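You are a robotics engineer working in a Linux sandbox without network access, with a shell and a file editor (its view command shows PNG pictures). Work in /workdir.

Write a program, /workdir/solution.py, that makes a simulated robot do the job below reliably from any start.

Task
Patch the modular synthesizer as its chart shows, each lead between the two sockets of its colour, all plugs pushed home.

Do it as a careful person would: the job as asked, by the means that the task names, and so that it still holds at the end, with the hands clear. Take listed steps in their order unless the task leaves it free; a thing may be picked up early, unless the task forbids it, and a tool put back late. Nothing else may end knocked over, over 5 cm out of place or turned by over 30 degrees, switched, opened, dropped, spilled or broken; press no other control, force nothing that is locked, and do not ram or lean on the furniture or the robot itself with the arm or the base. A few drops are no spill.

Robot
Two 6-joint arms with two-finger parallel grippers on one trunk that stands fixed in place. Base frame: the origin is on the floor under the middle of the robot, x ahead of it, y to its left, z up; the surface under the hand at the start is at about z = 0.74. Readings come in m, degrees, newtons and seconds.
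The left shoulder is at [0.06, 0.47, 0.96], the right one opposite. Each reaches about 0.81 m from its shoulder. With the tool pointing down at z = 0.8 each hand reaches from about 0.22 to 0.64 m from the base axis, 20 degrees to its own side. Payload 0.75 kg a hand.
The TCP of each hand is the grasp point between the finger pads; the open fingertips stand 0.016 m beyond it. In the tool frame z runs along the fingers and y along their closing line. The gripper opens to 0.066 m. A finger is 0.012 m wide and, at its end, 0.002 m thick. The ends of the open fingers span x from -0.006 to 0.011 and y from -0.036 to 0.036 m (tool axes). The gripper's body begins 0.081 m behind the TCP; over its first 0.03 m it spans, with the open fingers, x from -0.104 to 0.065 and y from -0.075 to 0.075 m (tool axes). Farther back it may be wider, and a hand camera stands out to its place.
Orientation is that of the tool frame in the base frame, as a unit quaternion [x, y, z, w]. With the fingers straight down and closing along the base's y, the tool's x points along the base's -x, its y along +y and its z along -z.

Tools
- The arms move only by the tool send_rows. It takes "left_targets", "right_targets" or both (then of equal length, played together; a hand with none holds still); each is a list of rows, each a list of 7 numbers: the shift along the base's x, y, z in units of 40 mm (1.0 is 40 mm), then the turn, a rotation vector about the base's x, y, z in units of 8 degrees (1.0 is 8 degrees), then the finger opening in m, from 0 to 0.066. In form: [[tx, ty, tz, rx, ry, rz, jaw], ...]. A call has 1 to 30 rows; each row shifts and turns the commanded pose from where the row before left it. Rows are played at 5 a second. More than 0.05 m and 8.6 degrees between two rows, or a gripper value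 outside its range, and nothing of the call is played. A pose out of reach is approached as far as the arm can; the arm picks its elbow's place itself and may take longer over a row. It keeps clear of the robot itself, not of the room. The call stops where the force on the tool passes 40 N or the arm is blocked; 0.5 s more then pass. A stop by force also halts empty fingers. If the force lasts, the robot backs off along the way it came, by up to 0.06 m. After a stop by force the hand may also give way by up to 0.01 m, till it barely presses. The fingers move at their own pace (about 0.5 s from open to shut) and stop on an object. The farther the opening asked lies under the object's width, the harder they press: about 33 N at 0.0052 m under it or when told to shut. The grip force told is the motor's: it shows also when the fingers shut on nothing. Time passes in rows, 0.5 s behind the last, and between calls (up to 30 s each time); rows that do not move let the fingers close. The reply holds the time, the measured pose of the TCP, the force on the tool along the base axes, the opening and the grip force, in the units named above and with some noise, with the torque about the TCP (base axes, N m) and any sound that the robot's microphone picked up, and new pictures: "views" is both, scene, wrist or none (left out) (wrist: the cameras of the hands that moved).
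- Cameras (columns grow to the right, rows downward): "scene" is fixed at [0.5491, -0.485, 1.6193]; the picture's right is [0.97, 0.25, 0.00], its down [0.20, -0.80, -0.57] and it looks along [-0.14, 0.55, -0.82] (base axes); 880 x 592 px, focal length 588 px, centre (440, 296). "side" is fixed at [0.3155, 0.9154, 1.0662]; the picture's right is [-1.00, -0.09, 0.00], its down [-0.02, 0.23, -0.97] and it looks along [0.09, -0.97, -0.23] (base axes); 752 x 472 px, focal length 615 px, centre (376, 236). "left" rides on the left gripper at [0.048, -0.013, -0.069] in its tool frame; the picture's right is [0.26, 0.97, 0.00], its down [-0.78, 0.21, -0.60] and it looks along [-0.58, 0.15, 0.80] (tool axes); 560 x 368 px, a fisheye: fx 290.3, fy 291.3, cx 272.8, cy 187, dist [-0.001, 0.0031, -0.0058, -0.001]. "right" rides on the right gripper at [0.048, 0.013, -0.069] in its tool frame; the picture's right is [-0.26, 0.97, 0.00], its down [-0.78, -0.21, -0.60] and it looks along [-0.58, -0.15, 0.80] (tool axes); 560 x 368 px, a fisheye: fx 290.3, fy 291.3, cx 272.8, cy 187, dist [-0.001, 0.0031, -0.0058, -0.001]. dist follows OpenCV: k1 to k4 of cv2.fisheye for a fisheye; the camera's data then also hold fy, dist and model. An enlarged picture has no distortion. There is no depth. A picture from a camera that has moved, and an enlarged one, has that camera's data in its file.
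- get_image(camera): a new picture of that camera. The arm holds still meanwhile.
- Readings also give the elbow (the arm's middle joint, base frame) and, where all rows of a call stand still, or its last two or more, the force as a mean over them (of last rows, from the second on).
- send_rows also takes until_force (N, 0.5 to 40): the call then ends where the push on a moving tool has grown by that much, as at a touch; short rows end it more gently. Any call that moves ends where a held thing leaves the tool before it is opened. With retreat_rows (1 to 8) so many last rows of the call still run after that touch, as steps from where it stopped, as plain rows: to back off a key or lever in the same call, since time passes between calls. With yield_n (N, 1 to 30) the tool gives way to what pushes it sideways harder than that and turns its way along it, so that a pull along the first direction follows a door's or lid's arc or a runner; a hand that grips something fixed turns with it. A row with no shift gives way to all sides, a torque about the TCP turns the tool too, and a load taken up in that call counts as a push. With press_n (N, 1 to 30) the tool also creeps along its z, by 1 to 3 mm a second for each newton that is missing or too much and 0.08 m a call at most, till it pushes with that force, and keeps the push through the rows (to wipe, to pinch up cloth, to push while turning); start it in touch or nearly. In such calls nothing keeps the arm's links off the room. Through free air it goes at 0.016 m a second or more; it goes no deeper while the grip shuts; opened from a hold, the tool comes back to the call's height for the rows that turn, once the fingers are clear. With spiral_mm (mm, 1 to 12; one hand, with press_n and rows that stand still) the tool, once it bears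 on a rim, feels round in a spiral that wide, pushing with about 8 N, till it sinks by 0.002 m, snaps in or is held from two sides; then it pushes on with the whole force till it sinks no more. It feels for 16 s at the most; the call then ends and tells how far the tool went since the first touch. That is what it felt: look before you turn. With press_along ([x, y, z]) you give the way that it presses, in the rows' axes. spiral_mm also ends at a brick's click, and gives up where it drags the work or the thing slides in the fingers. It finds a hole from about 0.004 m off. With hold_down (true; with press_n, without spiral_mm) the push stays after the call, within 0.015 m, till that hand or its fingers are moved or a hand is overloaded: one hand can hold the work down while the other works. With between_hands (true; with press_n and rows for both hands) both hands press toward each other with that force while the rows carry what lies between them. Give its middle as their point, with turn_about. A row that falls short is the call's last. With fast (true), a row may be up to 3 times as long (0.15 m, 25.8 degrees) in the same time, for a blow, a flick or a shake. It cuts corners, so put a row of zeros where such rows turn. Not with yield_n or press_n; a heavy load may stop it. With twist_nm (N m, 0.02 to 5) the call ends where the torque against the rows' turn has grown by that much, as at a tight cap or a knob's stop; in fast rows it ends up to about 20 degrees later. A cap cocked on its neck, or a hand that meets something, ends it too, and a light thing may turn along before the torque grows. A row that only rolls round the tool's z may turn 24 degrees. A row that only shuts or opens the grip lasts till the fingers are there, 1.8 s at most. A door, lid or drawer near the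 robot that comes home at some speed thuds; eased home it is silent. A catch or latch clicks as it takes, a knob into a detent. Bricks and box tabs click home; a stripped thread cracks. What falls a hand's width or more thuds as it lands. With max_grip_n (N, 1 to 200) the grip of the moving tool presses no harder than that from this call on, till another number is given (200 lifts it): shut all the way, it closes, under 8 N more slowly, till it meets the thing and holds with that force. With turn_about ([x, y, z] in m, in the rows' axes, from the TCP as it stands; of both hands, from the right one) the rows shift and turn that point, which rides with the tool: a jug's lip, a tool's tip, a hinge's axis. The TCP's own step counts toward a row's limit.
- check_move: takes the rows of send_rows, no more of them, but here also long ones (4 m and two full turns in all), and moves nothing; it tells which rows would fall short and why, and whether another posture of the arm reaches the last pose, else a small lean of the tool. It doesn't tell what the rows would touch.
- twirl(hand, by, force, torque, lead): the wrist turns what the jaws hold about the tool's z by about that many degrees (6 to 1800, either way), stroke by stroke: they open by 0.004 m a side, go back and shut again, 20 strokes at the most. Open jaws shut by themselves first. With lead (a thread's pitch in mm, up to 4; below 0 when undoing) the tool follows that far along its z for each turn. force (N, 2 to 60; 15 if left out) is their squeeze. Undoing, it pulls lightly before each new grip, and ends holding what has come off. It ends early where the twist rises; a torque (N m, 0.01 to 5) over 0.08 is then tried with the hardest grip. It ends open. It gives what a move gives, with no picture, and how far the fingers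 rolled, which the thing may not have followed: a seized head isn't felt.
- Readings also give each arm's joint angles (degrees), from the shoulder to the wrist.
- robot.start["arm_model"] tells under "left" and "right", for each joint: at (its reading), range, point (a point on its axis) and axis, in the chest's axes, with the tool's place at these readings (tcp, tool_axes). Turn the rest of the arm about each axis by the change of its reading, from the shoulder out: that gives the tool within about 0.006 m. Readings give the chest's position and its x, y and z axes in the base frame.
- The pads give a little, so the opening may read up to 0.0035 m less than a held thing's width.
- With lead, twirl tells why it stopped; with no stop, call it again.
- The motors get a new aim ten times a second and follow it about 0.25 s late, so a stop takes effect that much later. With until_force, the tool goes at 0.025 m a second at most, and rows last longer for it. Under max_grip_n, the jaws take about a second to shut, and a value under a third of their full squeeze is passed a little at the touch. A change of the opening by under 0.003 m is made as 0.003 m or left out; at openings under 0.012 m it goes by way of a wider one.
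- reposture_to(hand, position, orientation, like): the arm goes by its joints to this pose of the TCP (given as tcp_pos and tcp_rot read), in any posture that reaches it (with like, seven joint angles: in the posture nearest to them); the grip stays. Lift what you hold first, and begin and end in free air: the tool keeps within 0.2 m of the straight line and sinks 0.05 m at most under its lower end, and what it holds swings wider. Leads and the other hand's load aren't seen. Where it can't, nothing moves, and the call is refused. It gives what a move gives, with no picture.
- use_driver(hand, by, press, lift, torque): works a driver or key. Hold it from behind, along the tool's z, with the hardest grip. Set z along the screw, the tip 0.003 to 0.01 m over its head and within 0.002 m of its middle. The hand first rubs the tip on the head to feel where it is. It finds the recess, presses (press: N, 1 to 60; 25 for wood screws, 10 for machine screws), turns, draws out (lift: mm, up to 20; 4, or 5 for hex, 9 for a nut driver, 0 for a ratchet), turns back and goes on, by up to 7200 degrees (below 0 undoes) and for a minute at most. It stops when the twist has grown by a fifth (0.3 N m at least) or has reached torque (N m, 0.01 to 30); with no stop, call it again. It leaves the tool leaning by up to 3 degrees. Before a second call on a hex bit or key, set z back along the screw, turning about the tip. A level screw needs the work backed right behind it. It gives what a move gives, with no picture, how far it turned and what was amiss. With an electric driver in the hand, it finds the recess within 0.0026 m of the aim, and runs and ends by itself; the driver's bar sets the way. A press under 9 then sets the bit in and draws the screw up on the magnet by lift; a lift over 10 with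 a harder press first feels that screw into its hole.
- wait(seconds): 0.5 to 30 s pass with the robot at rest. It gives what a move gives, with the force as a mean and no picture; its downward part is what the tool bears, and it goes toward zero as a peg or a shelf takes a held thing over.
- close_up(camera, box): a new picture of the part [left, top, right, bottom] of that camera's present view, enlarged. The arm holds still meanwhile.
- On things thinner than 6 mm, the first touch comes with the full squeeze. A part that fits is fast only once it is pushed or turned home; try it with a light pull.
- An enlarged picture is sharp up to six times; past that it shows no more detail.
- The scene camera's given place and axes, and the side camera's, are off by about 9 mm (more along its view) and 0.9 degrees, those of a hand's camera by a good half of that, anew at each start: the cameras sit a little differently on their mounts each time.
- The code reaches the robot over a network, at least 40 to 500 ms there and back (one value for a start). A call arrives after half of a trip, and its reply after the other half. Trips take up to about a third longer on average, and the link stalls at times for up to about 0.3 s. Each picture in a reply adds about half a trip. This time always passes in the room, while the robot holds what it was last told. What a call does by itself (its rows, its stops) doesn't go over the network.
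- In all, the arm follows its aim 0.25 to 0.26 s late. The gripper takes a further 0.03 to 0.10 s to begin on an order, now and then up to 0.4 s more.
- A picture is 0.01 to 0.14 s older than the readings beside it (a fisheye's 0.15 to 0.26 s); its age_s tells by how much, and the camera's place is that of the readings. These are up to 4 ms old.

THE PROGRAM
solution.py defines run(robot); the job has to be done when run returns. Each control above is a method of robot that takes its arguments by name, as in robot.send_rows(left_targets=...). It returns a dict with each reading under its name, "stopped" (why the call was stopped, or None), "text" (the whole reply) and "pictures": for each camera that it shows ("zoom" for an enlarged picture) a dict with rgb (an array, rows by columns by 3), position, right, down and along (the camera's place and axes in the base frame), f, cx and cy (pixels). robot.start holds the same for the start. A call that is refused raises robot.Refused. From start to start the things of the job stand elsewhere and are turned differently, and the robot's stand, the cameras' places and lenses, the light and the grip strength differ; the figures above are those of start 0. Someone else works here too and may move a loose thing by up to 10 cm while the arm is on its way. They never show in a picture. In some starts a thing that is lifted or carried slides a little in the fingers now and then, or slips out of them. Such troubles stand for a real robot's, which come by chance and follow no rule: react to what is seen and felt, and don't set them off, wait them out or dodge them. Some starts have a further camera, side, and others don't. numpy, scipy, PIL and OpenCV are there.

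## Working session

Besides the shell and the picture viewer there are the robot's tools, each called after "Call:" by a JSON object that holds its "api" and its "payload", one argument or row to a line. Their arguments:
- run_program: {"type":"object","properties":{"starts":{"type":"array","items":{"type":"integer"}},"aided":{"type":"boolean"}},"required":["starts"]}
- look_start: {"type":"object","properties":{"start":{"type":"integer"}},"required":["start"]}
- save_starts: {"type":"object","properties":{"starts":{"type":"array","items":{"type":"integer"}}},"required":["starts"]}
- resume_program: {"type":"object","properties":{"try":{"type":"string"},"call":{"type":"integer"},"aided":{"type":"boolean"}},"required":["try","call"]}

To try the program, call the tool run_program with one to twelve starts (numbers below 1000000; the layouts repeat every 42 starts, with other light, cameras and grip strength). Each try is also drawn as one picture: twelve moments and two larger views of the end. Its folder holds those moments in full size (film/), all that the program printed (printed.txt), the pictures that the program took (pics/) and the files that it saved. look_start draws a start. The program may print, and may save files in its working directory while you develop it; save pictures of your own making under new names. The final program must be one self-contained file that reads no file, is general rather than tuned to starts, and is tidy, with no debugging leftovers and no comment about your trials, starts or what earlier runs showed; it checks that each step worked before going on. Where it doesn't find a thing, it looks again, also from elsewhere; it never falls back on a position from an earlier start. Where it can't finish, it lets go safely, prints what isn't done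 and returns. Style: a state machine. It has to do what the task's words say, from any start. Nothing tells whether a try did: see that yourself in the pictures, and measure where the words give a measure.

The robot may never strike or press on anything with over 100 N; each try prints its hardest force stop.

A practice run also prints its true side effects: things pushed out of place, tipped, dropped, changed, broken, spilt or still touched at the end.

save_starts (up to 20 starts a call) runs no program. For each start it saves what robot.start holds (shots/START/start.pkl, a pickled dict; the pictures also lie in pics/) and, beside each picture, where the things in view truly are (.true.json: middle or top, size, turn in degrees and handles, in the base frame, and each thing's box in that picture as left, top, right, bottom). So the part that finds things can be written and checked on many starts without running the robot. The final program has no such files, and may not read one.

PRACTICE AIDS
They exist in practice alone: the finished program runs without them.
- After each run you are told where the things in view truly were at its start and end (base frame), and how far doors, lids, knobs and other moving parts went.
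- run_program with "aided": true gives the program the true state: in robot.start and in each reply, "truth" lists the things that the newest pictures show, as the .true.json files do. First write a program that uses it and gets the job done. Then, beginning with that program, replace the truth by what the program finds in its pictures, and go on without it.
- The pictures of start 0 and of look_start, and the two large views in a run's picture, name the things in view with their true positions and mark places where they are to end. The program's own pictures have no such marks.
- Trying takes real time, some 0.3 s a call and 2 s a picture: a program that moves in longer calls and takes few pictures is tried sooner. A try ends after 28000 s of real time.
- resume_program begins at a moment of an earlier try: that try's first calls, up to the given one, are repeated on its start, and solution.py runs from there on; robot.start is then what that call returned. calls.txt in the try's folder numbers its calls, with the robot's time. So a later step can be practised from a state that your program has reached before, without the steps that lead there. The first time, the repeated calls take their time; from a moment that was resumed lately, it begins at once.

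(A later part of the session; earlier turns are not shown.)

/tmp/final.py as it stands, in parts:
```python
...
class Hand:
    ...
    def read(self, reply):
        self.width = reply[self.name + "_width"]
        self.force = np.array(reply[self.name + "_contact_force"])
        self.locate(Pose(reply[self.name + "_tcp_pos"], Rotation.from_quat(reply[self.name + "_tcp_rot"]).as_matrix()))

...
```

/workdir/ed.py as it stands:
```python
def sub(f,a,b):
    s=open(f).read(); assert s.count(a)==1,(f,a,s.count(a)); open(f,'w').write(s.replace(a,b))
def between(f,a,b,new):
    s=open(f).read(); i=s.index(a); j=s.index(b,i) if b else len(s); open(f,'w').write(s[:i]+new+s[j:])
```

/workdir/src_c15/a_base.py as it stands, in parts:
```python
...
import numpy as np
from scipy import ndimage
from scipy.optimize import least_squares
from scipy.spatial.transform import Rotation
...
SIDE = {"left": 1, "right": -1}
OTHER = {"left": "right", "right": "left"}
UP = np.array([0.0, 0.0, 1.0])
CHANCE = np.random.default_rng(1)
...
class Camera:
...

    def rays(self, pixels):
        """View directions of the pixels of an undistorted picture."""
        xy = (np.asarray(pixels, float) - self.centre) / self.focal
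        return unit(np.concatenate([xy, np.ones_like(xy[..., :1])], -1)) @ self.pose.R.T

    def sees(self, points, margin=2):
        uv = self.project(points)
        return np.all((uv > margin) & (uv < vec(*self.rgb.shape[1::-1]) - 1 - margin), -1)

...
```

```bash
cd /workdir && rm -rf src_c16 && cp -r src src_c16 && python3 build.py /tmp/final.py && python3 - <<'EOF'
import ast,re,collections
s=open('/tmp/final.py').read(); t=ast.parse(s)
words=collections.Counter(re.findall(r'[A-Za-z_]\w*',s))
names=[]
for n in ast.walk(t):
    if isinstance(n,(ast.FunctionDef,ast.ClassDef)): names.append(n.name)
    if isinstance(n,ast.Name) and isinstance(n.ctx,ast.Store): names.append(n.id)
    if isinstance(n,ast.Attribute) and isinstance(n.ctx,ast.Store): names.append(n.attr)
    if isinstance(n,ast.alias): names.append(n.asname or n.name)
print('once:',sorted({n for n in names if words[n]<2}))
for f in ast.walk(t):
    if isinstance(f,ast.FunctionDef):
        st={n.id for n in ast.walk(f) if isinstance(n,ast.Name) and isinstance(n.ctx,ast.Store)}|{a.arg for a in f.args.args}
        ld={n.id for n in ast.walk(f) if isinstance(n,ast.Name) and isinstance(n.ctx,ast.Load)}
        u=st-ld-{'_','self'}
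        if u: print(f.name,f.lineno,u)
print([ (i+1,len(l)) for i,l in enumerate(s.split('\n')) if len(l)>130])
EOF
cat src/b_arm.py src/e_sight.py src/g_panel.py src/g_sheet.py
```

```text
2209 lines, longest 149
once: ['OTHER', '__getitem__', '__matmul__', 'ndimage', 'rays']
calibrate 1801 {'merit'}
hang_lead 1987 {'faults'}
insert 2054 {'faults'}
[(400, 142), (419, 131), (466, 137), (501, 134), (565, 136), (602, 142), (632, 131), (709, 132), (761, 132), (886, 133), (957, 134), (959, 138), (963, 131), (971, 136), (1175, 137), (1228, 135), (1350, 133), (1374, 140), (1377, 131), (1397, 131), (1409, 134), (1622, 134), (1711, 131), (1822, 135), (1936, 132), (1938, 133), (2048, 143), (2092, 149)]
class Arm:
    """Closed-form kinematics of one arm, for single postures or arrays of them."""

    UPPER, OFFSET, FORE, HAND = 0.3, 0.0595, 0.3, 0.2
    REAL_JOINTS = [0, 1, 3, 4, 5, 6]

    def __init__(self, start, name):
        model = start["arm_model"][name]
        self.shoulder = np.array(model["point"][1]) + start["chest position"]
        self.low, self.high = np.radians(model["range"])[self.REAL_JOINTS].T
        self.low[2], self.low[4] = math.radians(25), math.radians(8)  # elbow and wrist stay bent to one side
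        self.sign = -SIDE[name]

    def links(self, q):
        """The elbow, the wrist and the tool's pose at these joint angles."""
        q = np.moveaxis(q, -1, 0)
        upper = rot_z(self.sign * q[0]) @ rot_y(q[1])
        fore = upper @ rot_y(q[2])
        axes = fore @ rot_z(self.sign * q[3]) @ rot_y(q[4]) @ rot_z(self.sign * q[5])
        elbow = self.shoulder + upper @ vec(self.OFFSET, 0, self.UPPER)
        wrist = elbow + self.FORE * fore[..., 2]
        return elbow, wrist, Pose(wrist, axes).ahead(self.HAND)

    def forward(self, q):
        return self.links(q)[2]

    def posture(self, pose):
        """The joint angles for a pose. Out of reach, the elbow's angle goes on falling below its limit."""
        reach = pose.ahead(-self.HAND).p - self.shoulder
        upper, distance = math.hypot(self.UPPER, self.OFFSET), length(reach)
        swing = np.arctan2(reach[..., 1], reach[..., 0])
        crank = math.atan2(self.OFFSET, self.UPPER)
        bend = np.arccos(np.clip((distance ** 2 - upper ** 2 - self.FORE ** 2) / (2 * upper * self.FORE), -1, 1))
        lift = (np.arctan2(length(reach[..., :2]), reach[..., 2]) - crank
                - np.arctan2(self.FORE * np.sin(bend), upper + self.FORE * np.cos(bend)))
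        W = np.swapaxes(rot_z(swing) @ rot_y(lift + bend + crank), -1, -2) @ pose.R
        return np.stack([self.sign * swing, lift, bend + crank - 10 * over(distance - upper - self.FORE),
                         self.sign * np.arctan2(W[..., 1, 2], W[..., 0, 2]), np.arccos(np.clip(W[..., 2, 2], -1, 1)),
                         self.sign * np.arctan2(W[..., 2, 1], -W[..., 2, 0])], -1)

    def torques(self, q, point, force):
        """The joints' torques that put a force on a point that rides with the tool."""
        moved = self.forward(q + 1e-6 * np.eye(6)).spread(self.forward(q).local(point)[None])[:, 0]
        return (moved - point) @ force / 1e-6

    def strain(self, q, margin=14):
        """By how many degrees the joints come nearer to their limits than the margin."""
        return over(margin - np.degrees(np.minimum(q - self.low, self.high - q))).sum(-1)
# Finger shape in the tool frame; widths and thickness grow with the distance from the tip.
FINGER_X, FINGER_TIP = 0.003, 0.016
FINGER_HALF, FINGER_FLARE = 0.005, 0.218
FINGER_THICK, FINGER_WEDGE, FINGER_SPLAY = 0.0013, 0.413, 0.042
FINGER_RELIEF = 0.085  # the splay of a finger's inner face at the edge nearer the camera


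def behind_fingers(hand, eye, points, margin=0.0008):
    """Which of the points the hand's own fingers hide from the eye."""
    start, ends = hand.pose.local(eye), hand.pose.local(points)
    half, inner = FINGER_HALF + FINGER_FLARE * FINGER_TIP + margin, hand.width / 2
    hidden = np.zeros(ends.shape[:-1], bool)
    for side in (1, -1):
        normals = np.array([(0, -side, -FINGER_RELIEF), (0, side, FINGER_WEDGE), (1, 0, FINGER_FLARE), (-1, 0, FINGER_FLARE), (0, 0, 1)])
        limits = vec(margin - inner - FINGER_RELIEF * FINGER_TIP, inner + FINGER_THICK + FINGER_WEDGE * FINGER_TIP + margin,
                     half + FINGER_X, half - FINGER_X, FINGER_TIP + margin)
        rates = (ends - start) @ normals.T + 1e-12
        crossings = (limits - normals @ start) / rates
        enter = np.where(rates < 0, crossings, 0).max(-1)
        hidden |= enter < np.minimum(np.where(rates > 0, crossings, 1).min(-1), 0.985)
    return hidden


class Edges:
    """The edges in a picture, and the means to lay a model's outline on them."""

    def __init__(self, camera):
        self.camera = camera
        image = cv2.GaussianBlur(np.sqrt(camera.rgb.astype(np.float32) + 6), (0, 0), 0.9)
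        slope = (cv2.Sobel(image, -1, 1, 0) + 1j * cv2.Sobel(image, -1, 0, 1)) / 8
        square = (slope ** 2).mean(2)
        self.squares = cv2.GaussianBlur(np.dstack([square.real, square.imag]).astype(np.float32), (0, 0), 0.7)
        self.grain = max(0.02, 1.5 * float(np.median(np.sqrt(length(self.squares)))))

    def pull(self, axes, points, tangents, shown, pivot, stiffness, so_far, reach):
        """One step that lays outlines on their likeliest edges within `reach` pixels, and each point's support.

        The step is a shift and a turn about the pivot, in the given axes; the outlines may be many.
        """
        uv = self.camera.project(points)
        along = self.camera.project(points + 1e-4 * tangents) - uv
        normal = unit(along[..., ::-1] * (1, -1))
        steps = np.arange(-reach - 1, reach + 2)
        squares = pixels_at(self.squares, uv[..., None, :] + normal[..., None, :] * steps[:, None])
        doubled = np.stack([normal[..., 0] ** 2 - normal[..., 1] ** 2, 2 * normal[..., 0] * normal[..., 1]], -1)
        strength = np.sqrt(over(3 * (squares * doubled[..., None, :]).sum(-1) - 2 * length(squares)))
        before, middle, after = strength[..., :-2], strength[..., 1:-1], strength[..., 2:]
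        places = steps[1:-1] + np.clip(0.5 * (before - after) / np.minimum(before - 2 * middle + after, -1e-6), -0.5, 0.5)
        weights = ((middle > before) & (middle >= after) & np.asarray(shown)[..., None]) * over(1 - self.grain / (middle + 1e-9)) ** 2
        axes = axes.T[:, None, None]
        motions = np.concatenate([np.broadcast_to(axes, (3, *points.shape)), np.cross(axes, points - pivot[..., None, :])])
        effects = np.moveaxis(((self.camera.project(points + 1e-5 * motions) - uv) * normal).sum(-1), 0, -1) / 1e-5
        step = np.zeros_like(so_far)
        for spread in np.maximum(np.geomspace(reach / 2, reach / 5, 3), 0.8):
            odds = weights * np.exp(-0.5 * ((places - effects @ step[..., None]) / spread) ** 2)
            total = odds.sum(-1) + 1e-9
            tug = np.swapaxes(effects * (total / (total + 0.15))[..., None], -1, -2) / (4 * spread ** 2)
            aims = (odds * places).sum(-1) / total
            step = np.linalg.solve(tug @ effects + stiffness, tug @ aims[..., None] - stiffness @ so_far[..., None])[..., 0]
        return step, odds.max(-1)


def nudged(pose, step, pivot):
    """A pose shifted, and turned about a pivot, by a step in its own axes."""
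    centre = Pose(pivot, pose.R)
    return centre @ Pose(step[..., :3], turn(step[..., 3:])) @ centre.inverse() @ pose


def finger_outline(opening):
    """Points on the outline of both fingertips as the hand's camera sees them, with outward directions."""
    def corner(side, edge, back, outer):
        thickness = FINGER_THICK + FINGER_WEDGE * back if outer else FINGER_SPLAY * back
        return vec(FINGER_X + edge * (FINGER_HALF + FINGER_FLARE * back),
                   side * (opening / 2 + thickness), FINGER_TIP - back)

    points, normals = [], []
    for side in (1, -1):
        for a, b, normal, count in (((1, 0, 0), (-1, 0, 0), (0, -side, 0), 6), ((-1, 0, 0), (-1, 0.025, 0), (0, -side, 0), 12),
                                    ((1, 0, 1), (1, 0.025, 1), (0.7, 0, 0.7), 14), ((1, 0, 0), (1, 0, 1), (0.7, 0, 0.7), 2)):
            parts = (np.arange(count)[:, None] + 0.5) / count
            points.extend(corner(side, *a) * (1 - parts) + corner(side, *b) * parts)
            normals += [normal] * count
    return np.array(points), np.array(normals, float)


def camera_offset(views):
    """How far a hand's camera truly sits from its given place (tool frame), and how well that fits.

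    Each view is a picture of the dark fingertips against the table, with the tool's pose and opening.
    """
    images = [np.log(cv2.GaussianBlur(camera.rgb.max(2).astype(np.float32), (0, 0), 0.8) + 15) for camera, _, _ in views]
    shift = np.zeros(3)
    for span, count, across in ((0.018, 25, 0.0012), (0.002, 9, 0.0005), (0.0008, 9, 0.0003), (0.0003, 7, 0.0002)):
        shifts = shift + np.array(list(itertools.product(np.linspace(-span, span, count), repeat=3)))
        merits = 0
        for image, (camera, pose, opening) in zip(images, views):
            points, normals = finger_outline(opening)
            outside, inside = (camera.sample(image, pose.world(points + k * across * normals - shifts[:, None]))
                               for k in (1, -1))
            merits = merits + np.clip(outside - inside, -0.8, 0.8).mean(1) / len(views)
        shift = shifts[merits.argmax()]
    return shift, merits.max()
# The panel's frame has its origin on the middle socket, x toward the knobs and z up.
TABLE_Z, PANEL_Z = 0.74, 0.816
COLUMN_PITCH, ROW_PITCH, RING_RADIUS, HOLE_RADIUS = 0.055, 0.05284, 0.008, 0.0037
SOCKETS = {(column, row): vec((1 - row) * ROW_PITCH, (2 - column) * COLUMN_PITCH, 0)
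           for column in range(5) for row in range(3)}


def gray_of(camera):
    return cv2.cvtColor(camera.rgb, cv2.COLOR_RGB2GRAY)


def ring_response(gray, step):
    """How much each spot of a top view looks like the middle of a bright socket ring on the dark panel."""
    n = int(0.0115 / step)
    rows, columns = np.mgrid[-n:n + 1, -n:n + 1] * step
    radius, angle = np.hypot(rows, columns), np.arctan2(rows, columns)
    light, contrasts = np.log(gray.astype(np.float32) + 12), []
    for k in range(6):
        sector = np.cos(angle - k * math.pi / 3) > 0.8
        ring, around = (((radius > low) & (radius < high) & sector).astype(np.float32)
                        for low, high in ((0.0045, 0.0076), (0.0086, 0.0114)))
        contrasts.append(cv2.filter2D(light, -1, ring / ring.sum() - around / around.sum()))
    return np.clip(np.mean(contrasts, 0) - np.std(contrasts, 0), 0, 1)


def summit(values):
    """The position, finer than a cell, and the height of a map's top; no height where it lies on the border."""
    i, j = np.unravel_index(values.argmax(), values.shape)
    if not (0 < i < values.shape[0] - 1 and 0 < j < values.shape[1] - 1):
        return vec(i, j), 0.0
    fine = [0.5 * (a - c) / min(a - 2 * b + c, -1e-9) for a, b, c in (values[i - 1:i + 2, j], values[i, j - 1:j + 2])]
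    return vec(i, j) + fine, float(values[i, j])


def solve_pose(camera, pose, points, pixels, sway=0.03, lean=0.1):
    """The pose near a guess that puts its points on the pixels, and each point's miss in pixels."""
    def moved(x):
        return Pose(pose.p + x[:3], turn(x[3:]) @ pose.R)

    def misses(x):
        return np.r_[(camera.project(moved(x).world(points)) - pixels).ravel(), x[:3] / sway, x[3:] / lean]

    best = least_squares(misses, np.zeros(6), loss="soft_l1", x_scale=[1e-3] * 3 + [1e-2] * 3)
    return moved(best.x), np.linalg.norm(best.fun[:-6].reshape(-1, 2), axis=1)


def find_rings(camera):
    """The panel's pose from a picture of all its sockets, and how many rings bear it out."""
    gray, step = gray_of(camera), 0.001
    points = plane_points(Pose((0.43, 0, PANEL_Z), np.eye(3)), 0.25, 0.4, step)
    votes = cv2.dilate(ring_response(camera.sample(gray, points), step), np.ones((9, 9)))
    votes, points = np.pad(np.minimum(votes, 0.45)[::3, ::3], 60), points[::3, ::3]
    grid, (height, width), best = np.array(list(SOCKETS.values())), points.shape[:2], -1
    for yaw, scale in itertools.product(np.radians(np.arange(-44, 45, 2)), np.linspace(0.92, 1.08, 5)):
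        cells = 60 + np.round(grid @ rot_z(yaw).T * scale / (3 * step)).astype(int)
        tally = sum(votes[i:i + height, j:j + width] for i, j, _ in cells)
        if tally.max() > best:
            best, middle = tally.max(), points[np.unravel_index(tally.argmax(), tally.shape)]
            pose = Pose(camera.pose.p + (middle - camera.pose.p) / scale, rot_z(yaw))
    return fit_rings(camera, pose, grid, (0.012, 0.005, 0.003))


def fit_rings(camera, pose, sockets, reaches, least=6, lean=0.1):
    """The panel's pose near a guess, from the rings of these sockets, and how many of them bear it out."""
    gray = gray_of(camera)
    for reach in reaches:
        found, pixels = [], []
        for socket in sockets:
            patch = plane_points(Pose(pose.world(socket), pose.R), reach + 0.012, reach + 0.012, 0.0005)
            place, strength = summit(ring_response(camera.sample(gray, patch), 0.0005)[24:-24, 24:-24])
            if strength > 0.12:
                found.append(socket)
                pixels.append(camera.project(pose.world(socket + np.r_[place * 0.0005 - reach, 0])))
        if len(found) < least:
            return pose, 0
        pose, misses = solve_pose(camera, pose, np.array(found), np.array(pixels), lean=lean)
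    return pose, int((misses < 2).sum())


def shows_ring(camera, panel, socket):
    """Whether the whole ring of a socket shows, so that no plug stands in it."""
    patch = plane_points(Pose(panel.world(SOCKETS[socket]), panel.R), 0.016, 0.016, 0.0005)
    return ring_response(camera.sample(gray_of(camera), patch), 0.0005)[24:-24, 24:-24].max() > 0.5


def behind_plug(plug, eye, points):
    """Which of the points a plug hides from the eye."""
    centres = plug.ahead(np.linspace(PIN_LENGTH, -PLUG_BACK, 18)).p - eye
    radii = np.where(np.arange(18) < 7, PIN_RADIUS + 0.001, BARREL_RADIUS + 0.0015)
    return (length(np.cross(unit(points - eye)[:, None], centres)) < radii).any(1)


def trace_rings(sight, panel, sockets, plugs, pivot, span):
    """The panel's pose, within a span of the guess, from the rings in a near view, and how many rings' worth of edge bear it out."""
    spokes = np.array([compass(angle) for angle in range(0, 360, 18)])
    rims = np.concatenate([SOCKETS[socket] + radius * spokes for socket in sockets for radius in (RING_RADIUS, HOLE_RADIUS)])
    shown = sight.visible(panel.world(rims))
    for plug in plugs:
        shown &= ~behind_plug(plug, sight.eye, panel.world(rims))
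    if shown.sum() < 20:
        return panel, 0.0
    rims, tangents = rims[shown], np.resize(np.cross(UP, spokes), rims.shape)[shown] @ panel.R.T
    sigma, pixels_per_metre = vec(0.005, 0.005, 0.004, 0.012, 0.012, 0.02), sight.camera.focal[0] / norm(pivot - sight.eye)
    steps = np.array([(x, y, 0, 0, 0, 0) for x, y in itertools.product(np.arange(-span, span + 0.001, 0.003), repeat=2)])
    for reach, keep in ((0.002, 6), (0.001, 2), (0.0006, 1)):
        points = nudged(panel, steps, pivot).spread(rims)
        step, support = sight.edges.pull(panel.R, points, tangents, True, pivot, np.diag(sigma ** -2), steps,
                                         max(3, round(reach * pixels_per_metre)))
        order = np.argsort(-support.sum(1))[:keep]
        steps, rings = (steps + step)[order], support[order[0]].sum() / 40
    return nudged(panel, steps[0], pivot), rings


def solve_offsets(views, hands):
    """Find the joints' offsets that make all views of the level panel agree; returns the panel's pose.

    A view holds a hand, its joint readings and the panel's pose in its tool frame.
    """
    spread = np.tile((0.01, 0.015, 0.015, 0.04, 0.04, 0.04), len(hands))

    def panel_at(x):
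        return Pose((x[0], x[1], PANEL_Z), rot_z(x[2]))

    def misses(x):
        panel, offsets, found = panel_at(x), x[3:].reshape(-1, 6), [x[3:] / spread]
        for hand, q, seen in views:
            there = hand.arm.forward(q + offsets[hands.index(hand)]) @ seen
            found += [(there.p - panel.p) / 0.0015, rotvec_of(there.R @ panel.R.T) / 0.005]
        return np.concatenate(found)

    best = least_squares(misses, np.r_[0.43, np.zeros(2 + len(spread))], loss="soft_l1", f_scale=2).x
    for hand, offsets in zip(hands, best[3:].reshape(-1, 6)):
        hand.q, hand.offsets = hand.q + offsets - hand.offsets, offsets
        hand.pose = hand.arm.forward(hand.q)
    return panel_at(best)
# The chart's frame has its origin on the middle dot, x up the sheet and z out of it. Its dots are spaced like the sockets.
CHART_SLOPE, CHART_RISE = math.radians(60.5), 0.0966
CHART_BOX = (-0.111, -0.286, -0.2), (0.195, 0.147, 0)
LEGEND_DOTS = [(0.1315 - 0.0334 * k, -0.156, 0) for k in range(7)]
BLANK_SPOTS = [(x, y, 0) for x in (0.082, 0.104, -0.1) for y in np.linspace(-0.11, 0.11, 5)]
PAPER_RGB = vec(190, 184, 167)


def disc(*radii):
    return np.array([radius * compass(angle) for radius in radii for angle in range(0, 360, 45)])


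def find_chart(camera, gains, panel):
    """The chart's pose from its coloured dots and blank paper, and how well they fit (up to about 1)."""
    rgb = cv2.GaussianBlur(camera.rgb.astype(np.float32) * gains, (0, 0), 0.8)
    tint = np.abs(chroma(rgb) - chroma(PAPER_RGB))
    ink = (ramp(tint, 0.06, 0.14) * np.max([likeness(rgb, colour) for colour in PALETTE], axis=0)).astype(np.float32)
    paper = (ramp(tint, 0.1, 0.05) * ramp(rgb.max(-1), 50, 100)).astype(np.float32)
    dots = np.array([*SOCKETS.values(), *LEGEND_DOTS])

    def poses(rows):
        return Pose(rows[..., :3], rot_z(rows[..., 3]) @ rot_y(-CHART_SLOPE))

    def merits(rows, spots):
        charts = poses(rows)
        return camera.sample(ink, charts.spread(spots)).mean(-1) * camera.sample(paper, charts.spread(np.array(BLANK_SPOTS))).mean(-1)

    places = plane_points(Pose((panel.p[0] + 0.32, panel.p[1] + 0.06, TABLE_Z + CHART_RISE), np.eye(3)), 0.15, 0.22, 0.005).reshape(-1, 3)
    rough = [np.c_[places, np.full(len(places), yaw)] for yaw in np.radians(np.arange(-30, 31, 2.5))]
    best = np.vstack(rough)[np.concatenate([merits(rows, dots) for rows in rough]).argmax()]
    span, spots = vec(0.01, 0.01, 0.008, 0.06), (dots[:, None] + disc(0.004, 0.008)).reshape(-1, 3)
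    best, merit, _ = minimise(lambda rows: (-merits(rows, spots), 0 * rows[:, 0]), best - span, best + span, count=300, start=best)
    return poses(best), -merit


def read_dots(camera, chart):
    """The sockets that the chart marks, by colour; each dot is judged against the paper around it."""
    inks, marked = {**PALETTE, "unused": (70, 70, 66)}, {}
    for socket, spot in SOCKETS.items():
        dot, around = (camera.sample(camera.rgb, chart.world(spot + disc(*radii))) for radii in ((0.001, 0.003), (0.012, 0.015, 0.018)))
        paper = np.median(around[np.argsort(around.sum(1))[10:]], axis=0)
        rgb = np.median(dot, axis=0) * PAPER_RGB / np.maximum(paper, 1)
        miss, colour = min((norm(rgb - ink), colour) for colour, ink in inks.items())
        marked.setdefault(colour if miss < 55 else "unclear", []).append(socket)
    marked.pop("unused", None)
    return marked
```

```bash
cd /workdir && cat > e11.py <<'EOF'
from ed import *
sub('src/a_base.py','from scipy import ndimage\n','')
sub('src/a_base.py','OTHER = {"left": "right", "right": "left"}\n','')
between('src/a_base.py','    def rays(self, pixels):','    def sees(','')
EOF
python3 e11.py; grep -n "OTHER\|ndimage\|\.rays" dev.py dbg.py devlog.py | head; awk 'length>126 && !/^ *note\(/ {print FILENAME":"FNR":"$0}' src/*.py; grep -h " catch [0-9]" runs/04[46]*/notes.txt | awk '{print $3}' | sort -n | tail -5;  grep -h " insert (" runs/04[46]*/notes.txt | awk '{print $5}' | sort -n | tail -5; grep -h " lens " runs/0[34]*/notes.txt | sed 's/.*\] \([0-9.]*\) \[.*/\1/' | sort -n | head -5
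```

```text
src/c_motion.py:158:            self.play({hand: np.array([np.interp(parts * marks[-1], marks, joint) for joint in route.T]).T for hand, route in routes.items()})
src/c_motion.py:177:        aims = hand.arm.posture(pose.shifted(sway)) + torques / hand.STIFFNESS + 0.8 * np.clip(2 * torques, -1, 1) * hand.DEAD_BAND
src/c_motion.py:185:        middle, half = np.clip(self.scene.project(point), 0, size), self.scene.focal[0] * radius / norm(point - self.scene.pose.p)
src/e_sight.py:14:        normals = np.array([(0, -side, -FINGER_RELIEF), (0, side, FINGER_WEDGE), (1, 0, FINGER_FLARE), (-1, 0, FINGER_FLARE), (0, 0, 1)])
src/e_sight.py:49:        weights = ((middle > before) & (middle >= after) & np.asarray(shown)[..., None]) * over(1 - self.grain / (middle + 1e-9)) ** 2
src/e_sight.py:78:        for a, b, normal, count in (((1, 0, 0), (-1, 0, 0), (0, -side, 0), 6), ((-1, 0, 0), (-1, 0.025, 0), (0, -side, 0), 12),
src/f_plug.py:7:PLAIN, SEEN, GLIMPSED, FAINT = 0.6, 0.45, 0.3, 0.08  # merits from which a fit is believed: at once, anywhere, near a guess, in a socket
src/f_plug.py:44:            ((PIN_LENGTH, TIP_RADIUS, 8), (0, BARREL_RADIUS, 22), (0.0004 - BARREL_LENGTH, BARREL_RADIUS - 0.0003, 22)) for k in range(count)]
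src/f_plug.py:74:    """How a plug shows on a map of that plane: its colour (sum 1) against its surroundings (sum -1), and its edges' directions."""
src/f_plug.py:89:    colour = sum(weight * mask / (mask.sum() + 1) for weight, mask in ((0.8, barrel), (0.2, cord), (-0.65, around), (-0.35, pin)))
src/f_plug.py:151:                found.append((merit.max(), Pose(spot, turn_onto(plane.z, unit(spot - self.eye)) @ plug.R).ahead(BARREL_LENGTH / 2)))
src/f_plug.py:154:            if len(poses) < 10 and sum(norm(np.cross(plug.p - other.p, unit(other.p - self.eye))) < 0.008 for other in poses) < 4:
src/f_plug.py:197:        behind, beyond = (self.evidence(plug.ahead(np.linspace(*span, 6)).p).mean() for span in ((-0.06, -0.04), (0.034, 0.046)))
src/f_plug.py:203:        plug, merit = self.settle(guess, vec(spread, spread, spread, swing / 2, swing / 2), self.search(guess, reach, depth, swing))
src/f_plug.py:211:        plugs = [plug_pose(plane.p, compass(angle), compass(angle + 90)).ahead(BARREL_LENGTH / 2) for angle in range(0, 360, 8)]
src/f_plug.py:229:    table = pixels[(np.abs(chroma(pixels) - chroma(TABLE_RGB)) < 0.06) & (pixels[:, 1] > 0.6 * np.quantile(pixels[:, 1], 0.7))]
src/g_panel.py:94:    """The panel's pose, within a span of the guess, from the rings in a near view, and how many rings' worth of edge bear it out."""
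src/g_sheet.py:26:        return camera.sample(ink, charts.spread(spots)).mean(-1) * camera.sample(paper, charts.spread(np.array(BLANK_SPOTS))).mean(-1)
src/g_sheet.py:28:    places = plane_points(Pose((panel.p[0] + 0.32, panel.p[1] + 0.06, TABLE_Z + CHART_RISE), np.eye(3)), 0.15, 0.22, 0.005).reshape(-1, 3)
src/g_sheet.py:32:    best, merit, _ = minimise(lambda rows: (-merits(rows, spots), 0 * rows[:, 0]), best - span, best + span, count=300, start=best)
src/g_sheet.py:40:        dot, around = (camera.sample(camera.rgb, chart.world(spot + disc(*radii))) for radii in ((0.001, 0.003), (0.012, 0.015, 0.018)))
src/h_room.py:194:            faults = faults + 0.5 * lack(gap_between(cord, without_fingers(spheres) if hand.hold else spheres), 0 if hand.hold else 0.02)
src/i_plans.py:19:    return goal.ahead(-over(ground + 0.0005 - goal.spread(np.array(corners))[..., 2].min(-1)) / np.maximum(-goal.z[..., 2], 0.3))
src/i_plans.py:24:    return nudged(Pose(np.zeros(3), np.eye(3)), vec(0, 0, 0, 0, math.radians(degrees), 0), vec(FINGER_X, 0, FINGER_TIP - 0.008)) @ held
src/i_plans.py:41:    """The same for a plug that hangs aslant from a bent cord; the tool follows the slant only so far as it keeps off the cord."""
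src/i_plans.py:98:    """The tool's pose for taking a lying plug by its pin or barrel, clear of the lead's other plug, with faults and dislike."""
src/i_plans.py:136:        grip = grip_on("barrel", lean) if giver.hold == "pin" else grip_on("pin", np.sign(rows[..., 7]) * 70 + 40 * rows[..., 7])
src/i_plans.py:146:        faults += lack(gap_between(without_fingers(giving), taking), 0.02) + lack(gap_between(giving, without_fingers(taking)), 0.02)
src/i_plans.py:170:            dislike += 2 * np.abs((give.R[..., 1] * unit(view[0][:, 0] - view[0][:, -1])).sum(-1)) + ((np.abs(rows[:, 7]) - 0.6) / 0.5) ** 2
src/i_plans.py:173:    low, high = (anchor.p - (0.22, 0.22, -0.08), anchor.p + (0.1, 0.22, 0.28)) if anchor else ((0.22, -0.3, 1.05), (0.5, 0.3, 1.3))
src/i_plans.py:193:        faults = holder.arm.strain(q, 12) + room.faults(holding, 0.03) + room.faults(cord, 0.035) + lack(room.arch_gap(cord), 0.06)
src/i_plans.py:201:        dislike = effort(holder, q) + length(q_catch - onward) + 3 * (hanging.p[:, 2] - PANEL_Z) + 0.02 * lack(rows[:, 0], SAFE_X)
src/i_plans.py:205:    best, faults, _ = minimise(cost, (0.22, -0.35, 1.05, -200, 80, -200, ahead - 120), (0.58, 0.35, 1.35, 200, 140, 200, ahead + 120),
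src/i_plans.py:226:        self.faults = sum(hand.arm.strain(q, 12) for q in self.postures) + lack(room.gap(without_fingers(self.spheres)), 0.008)
src/j_work.py:45:            self.rig.follow({hand: np.vstack([hand.q, route[max(reached - 1, 0)::-1]]) for hand, route in routes.items()}, 0.6)
src/j_work.py:77:        sigma, swings = ((0.001, 0.0005, 0.002, 1, 4), [0]) if sight else ((0.002, 0.0007, 0.003, 2, 6), [0, 18, -18, 36, -36])
src/j_work.py:102:                self.travel({holder: within_reach(holder, holder.pose.shifted(np.clip(expected.p - plug.p, -0.09, 0.09) * 0.8))}, 0.4)
src/j_work.py:197:        """Whether another lead's cord lies at the held plug's pin, where the barrel would trap it; rings look like a white one."""
src/k_job.py:18:        self.heard, self.proud, self.pressed = set(), set(), []  # sockets whose plugs snapped, are not home, were pushed again
src/k_job.py:70:            for turned, tilt, roll in ((0, 15, 0), (-45, 20, 20), (45, 20, -20), (0, 40, 0), (-25, 30, -15), (25, 30, 15), (0, 25, 0)):
src/k_job.py:92:        for (distance, part, tilt), hand in itertools.product(((0.38, 0.5, 40), (0.34, 0.2, 45), (0.42, 0.8, 50)), self.hands):
src/k_job.py:187:                    other.last_seen = next((plug.p for plug, _ in self.loose_plugs(Sight(camera, hand, other.colour), other)), None)
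src/k_job.py:189:            found = [(plug, merit) for plug, merit in self.loose_plugs(sight, lead) if near_any(plug.p, lead.decoys, 0.03) < 1.5][:2]
src/k_job.py:208:            goal, faults, dislike = plan_pick(self.room, sight, hand, plug, part, [twin for twin, _ in found if twin is not plug])
src/k_job.py:304:            gaps = np.minimum(self.room.gap(body(hand, q)), self.room.gap(beads(plug.ahead(PIN_LENGTH).p, plug.ahead(-PLUG_BACK).p, 3, 0.007)))
src/k_job.py:311:        """Carry the plug to its socket, and down beside it past the other cords; the helper comes along with the other plug."""
src/k_job.py:349:                if norm(tip[:2]) > np.interp(-tip[2], (0.001, 0.002, 0.006, 0.012), (0.0017, 0.0035, 0.0035, 0.006)) or (stuck and tip[2] > -0.0065):
src/k_job.py:376:        self.room.panel = self.room.panel.shifted(moved * ramp(norm(moved), 0.005, 0.009))  # the box itself may have been pushed
src/k_job.py:415:        self.proud = {socket for socket in self.room.seated if min(rises[socket], default=0) > 0.002 or socket not in self.heard}
src/k_job.py:436:        lead.inserter, lead.standing, lead.streak, self.rig.snapped = hand, self.room.panel.shifted(plug.p - guess.p), 0, False
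0.1
0.3
0.4
0.6
0.6
0.0
0.1
0.1
0.3
0.6
0.36
0.36
0.36
0.36
0.37
```

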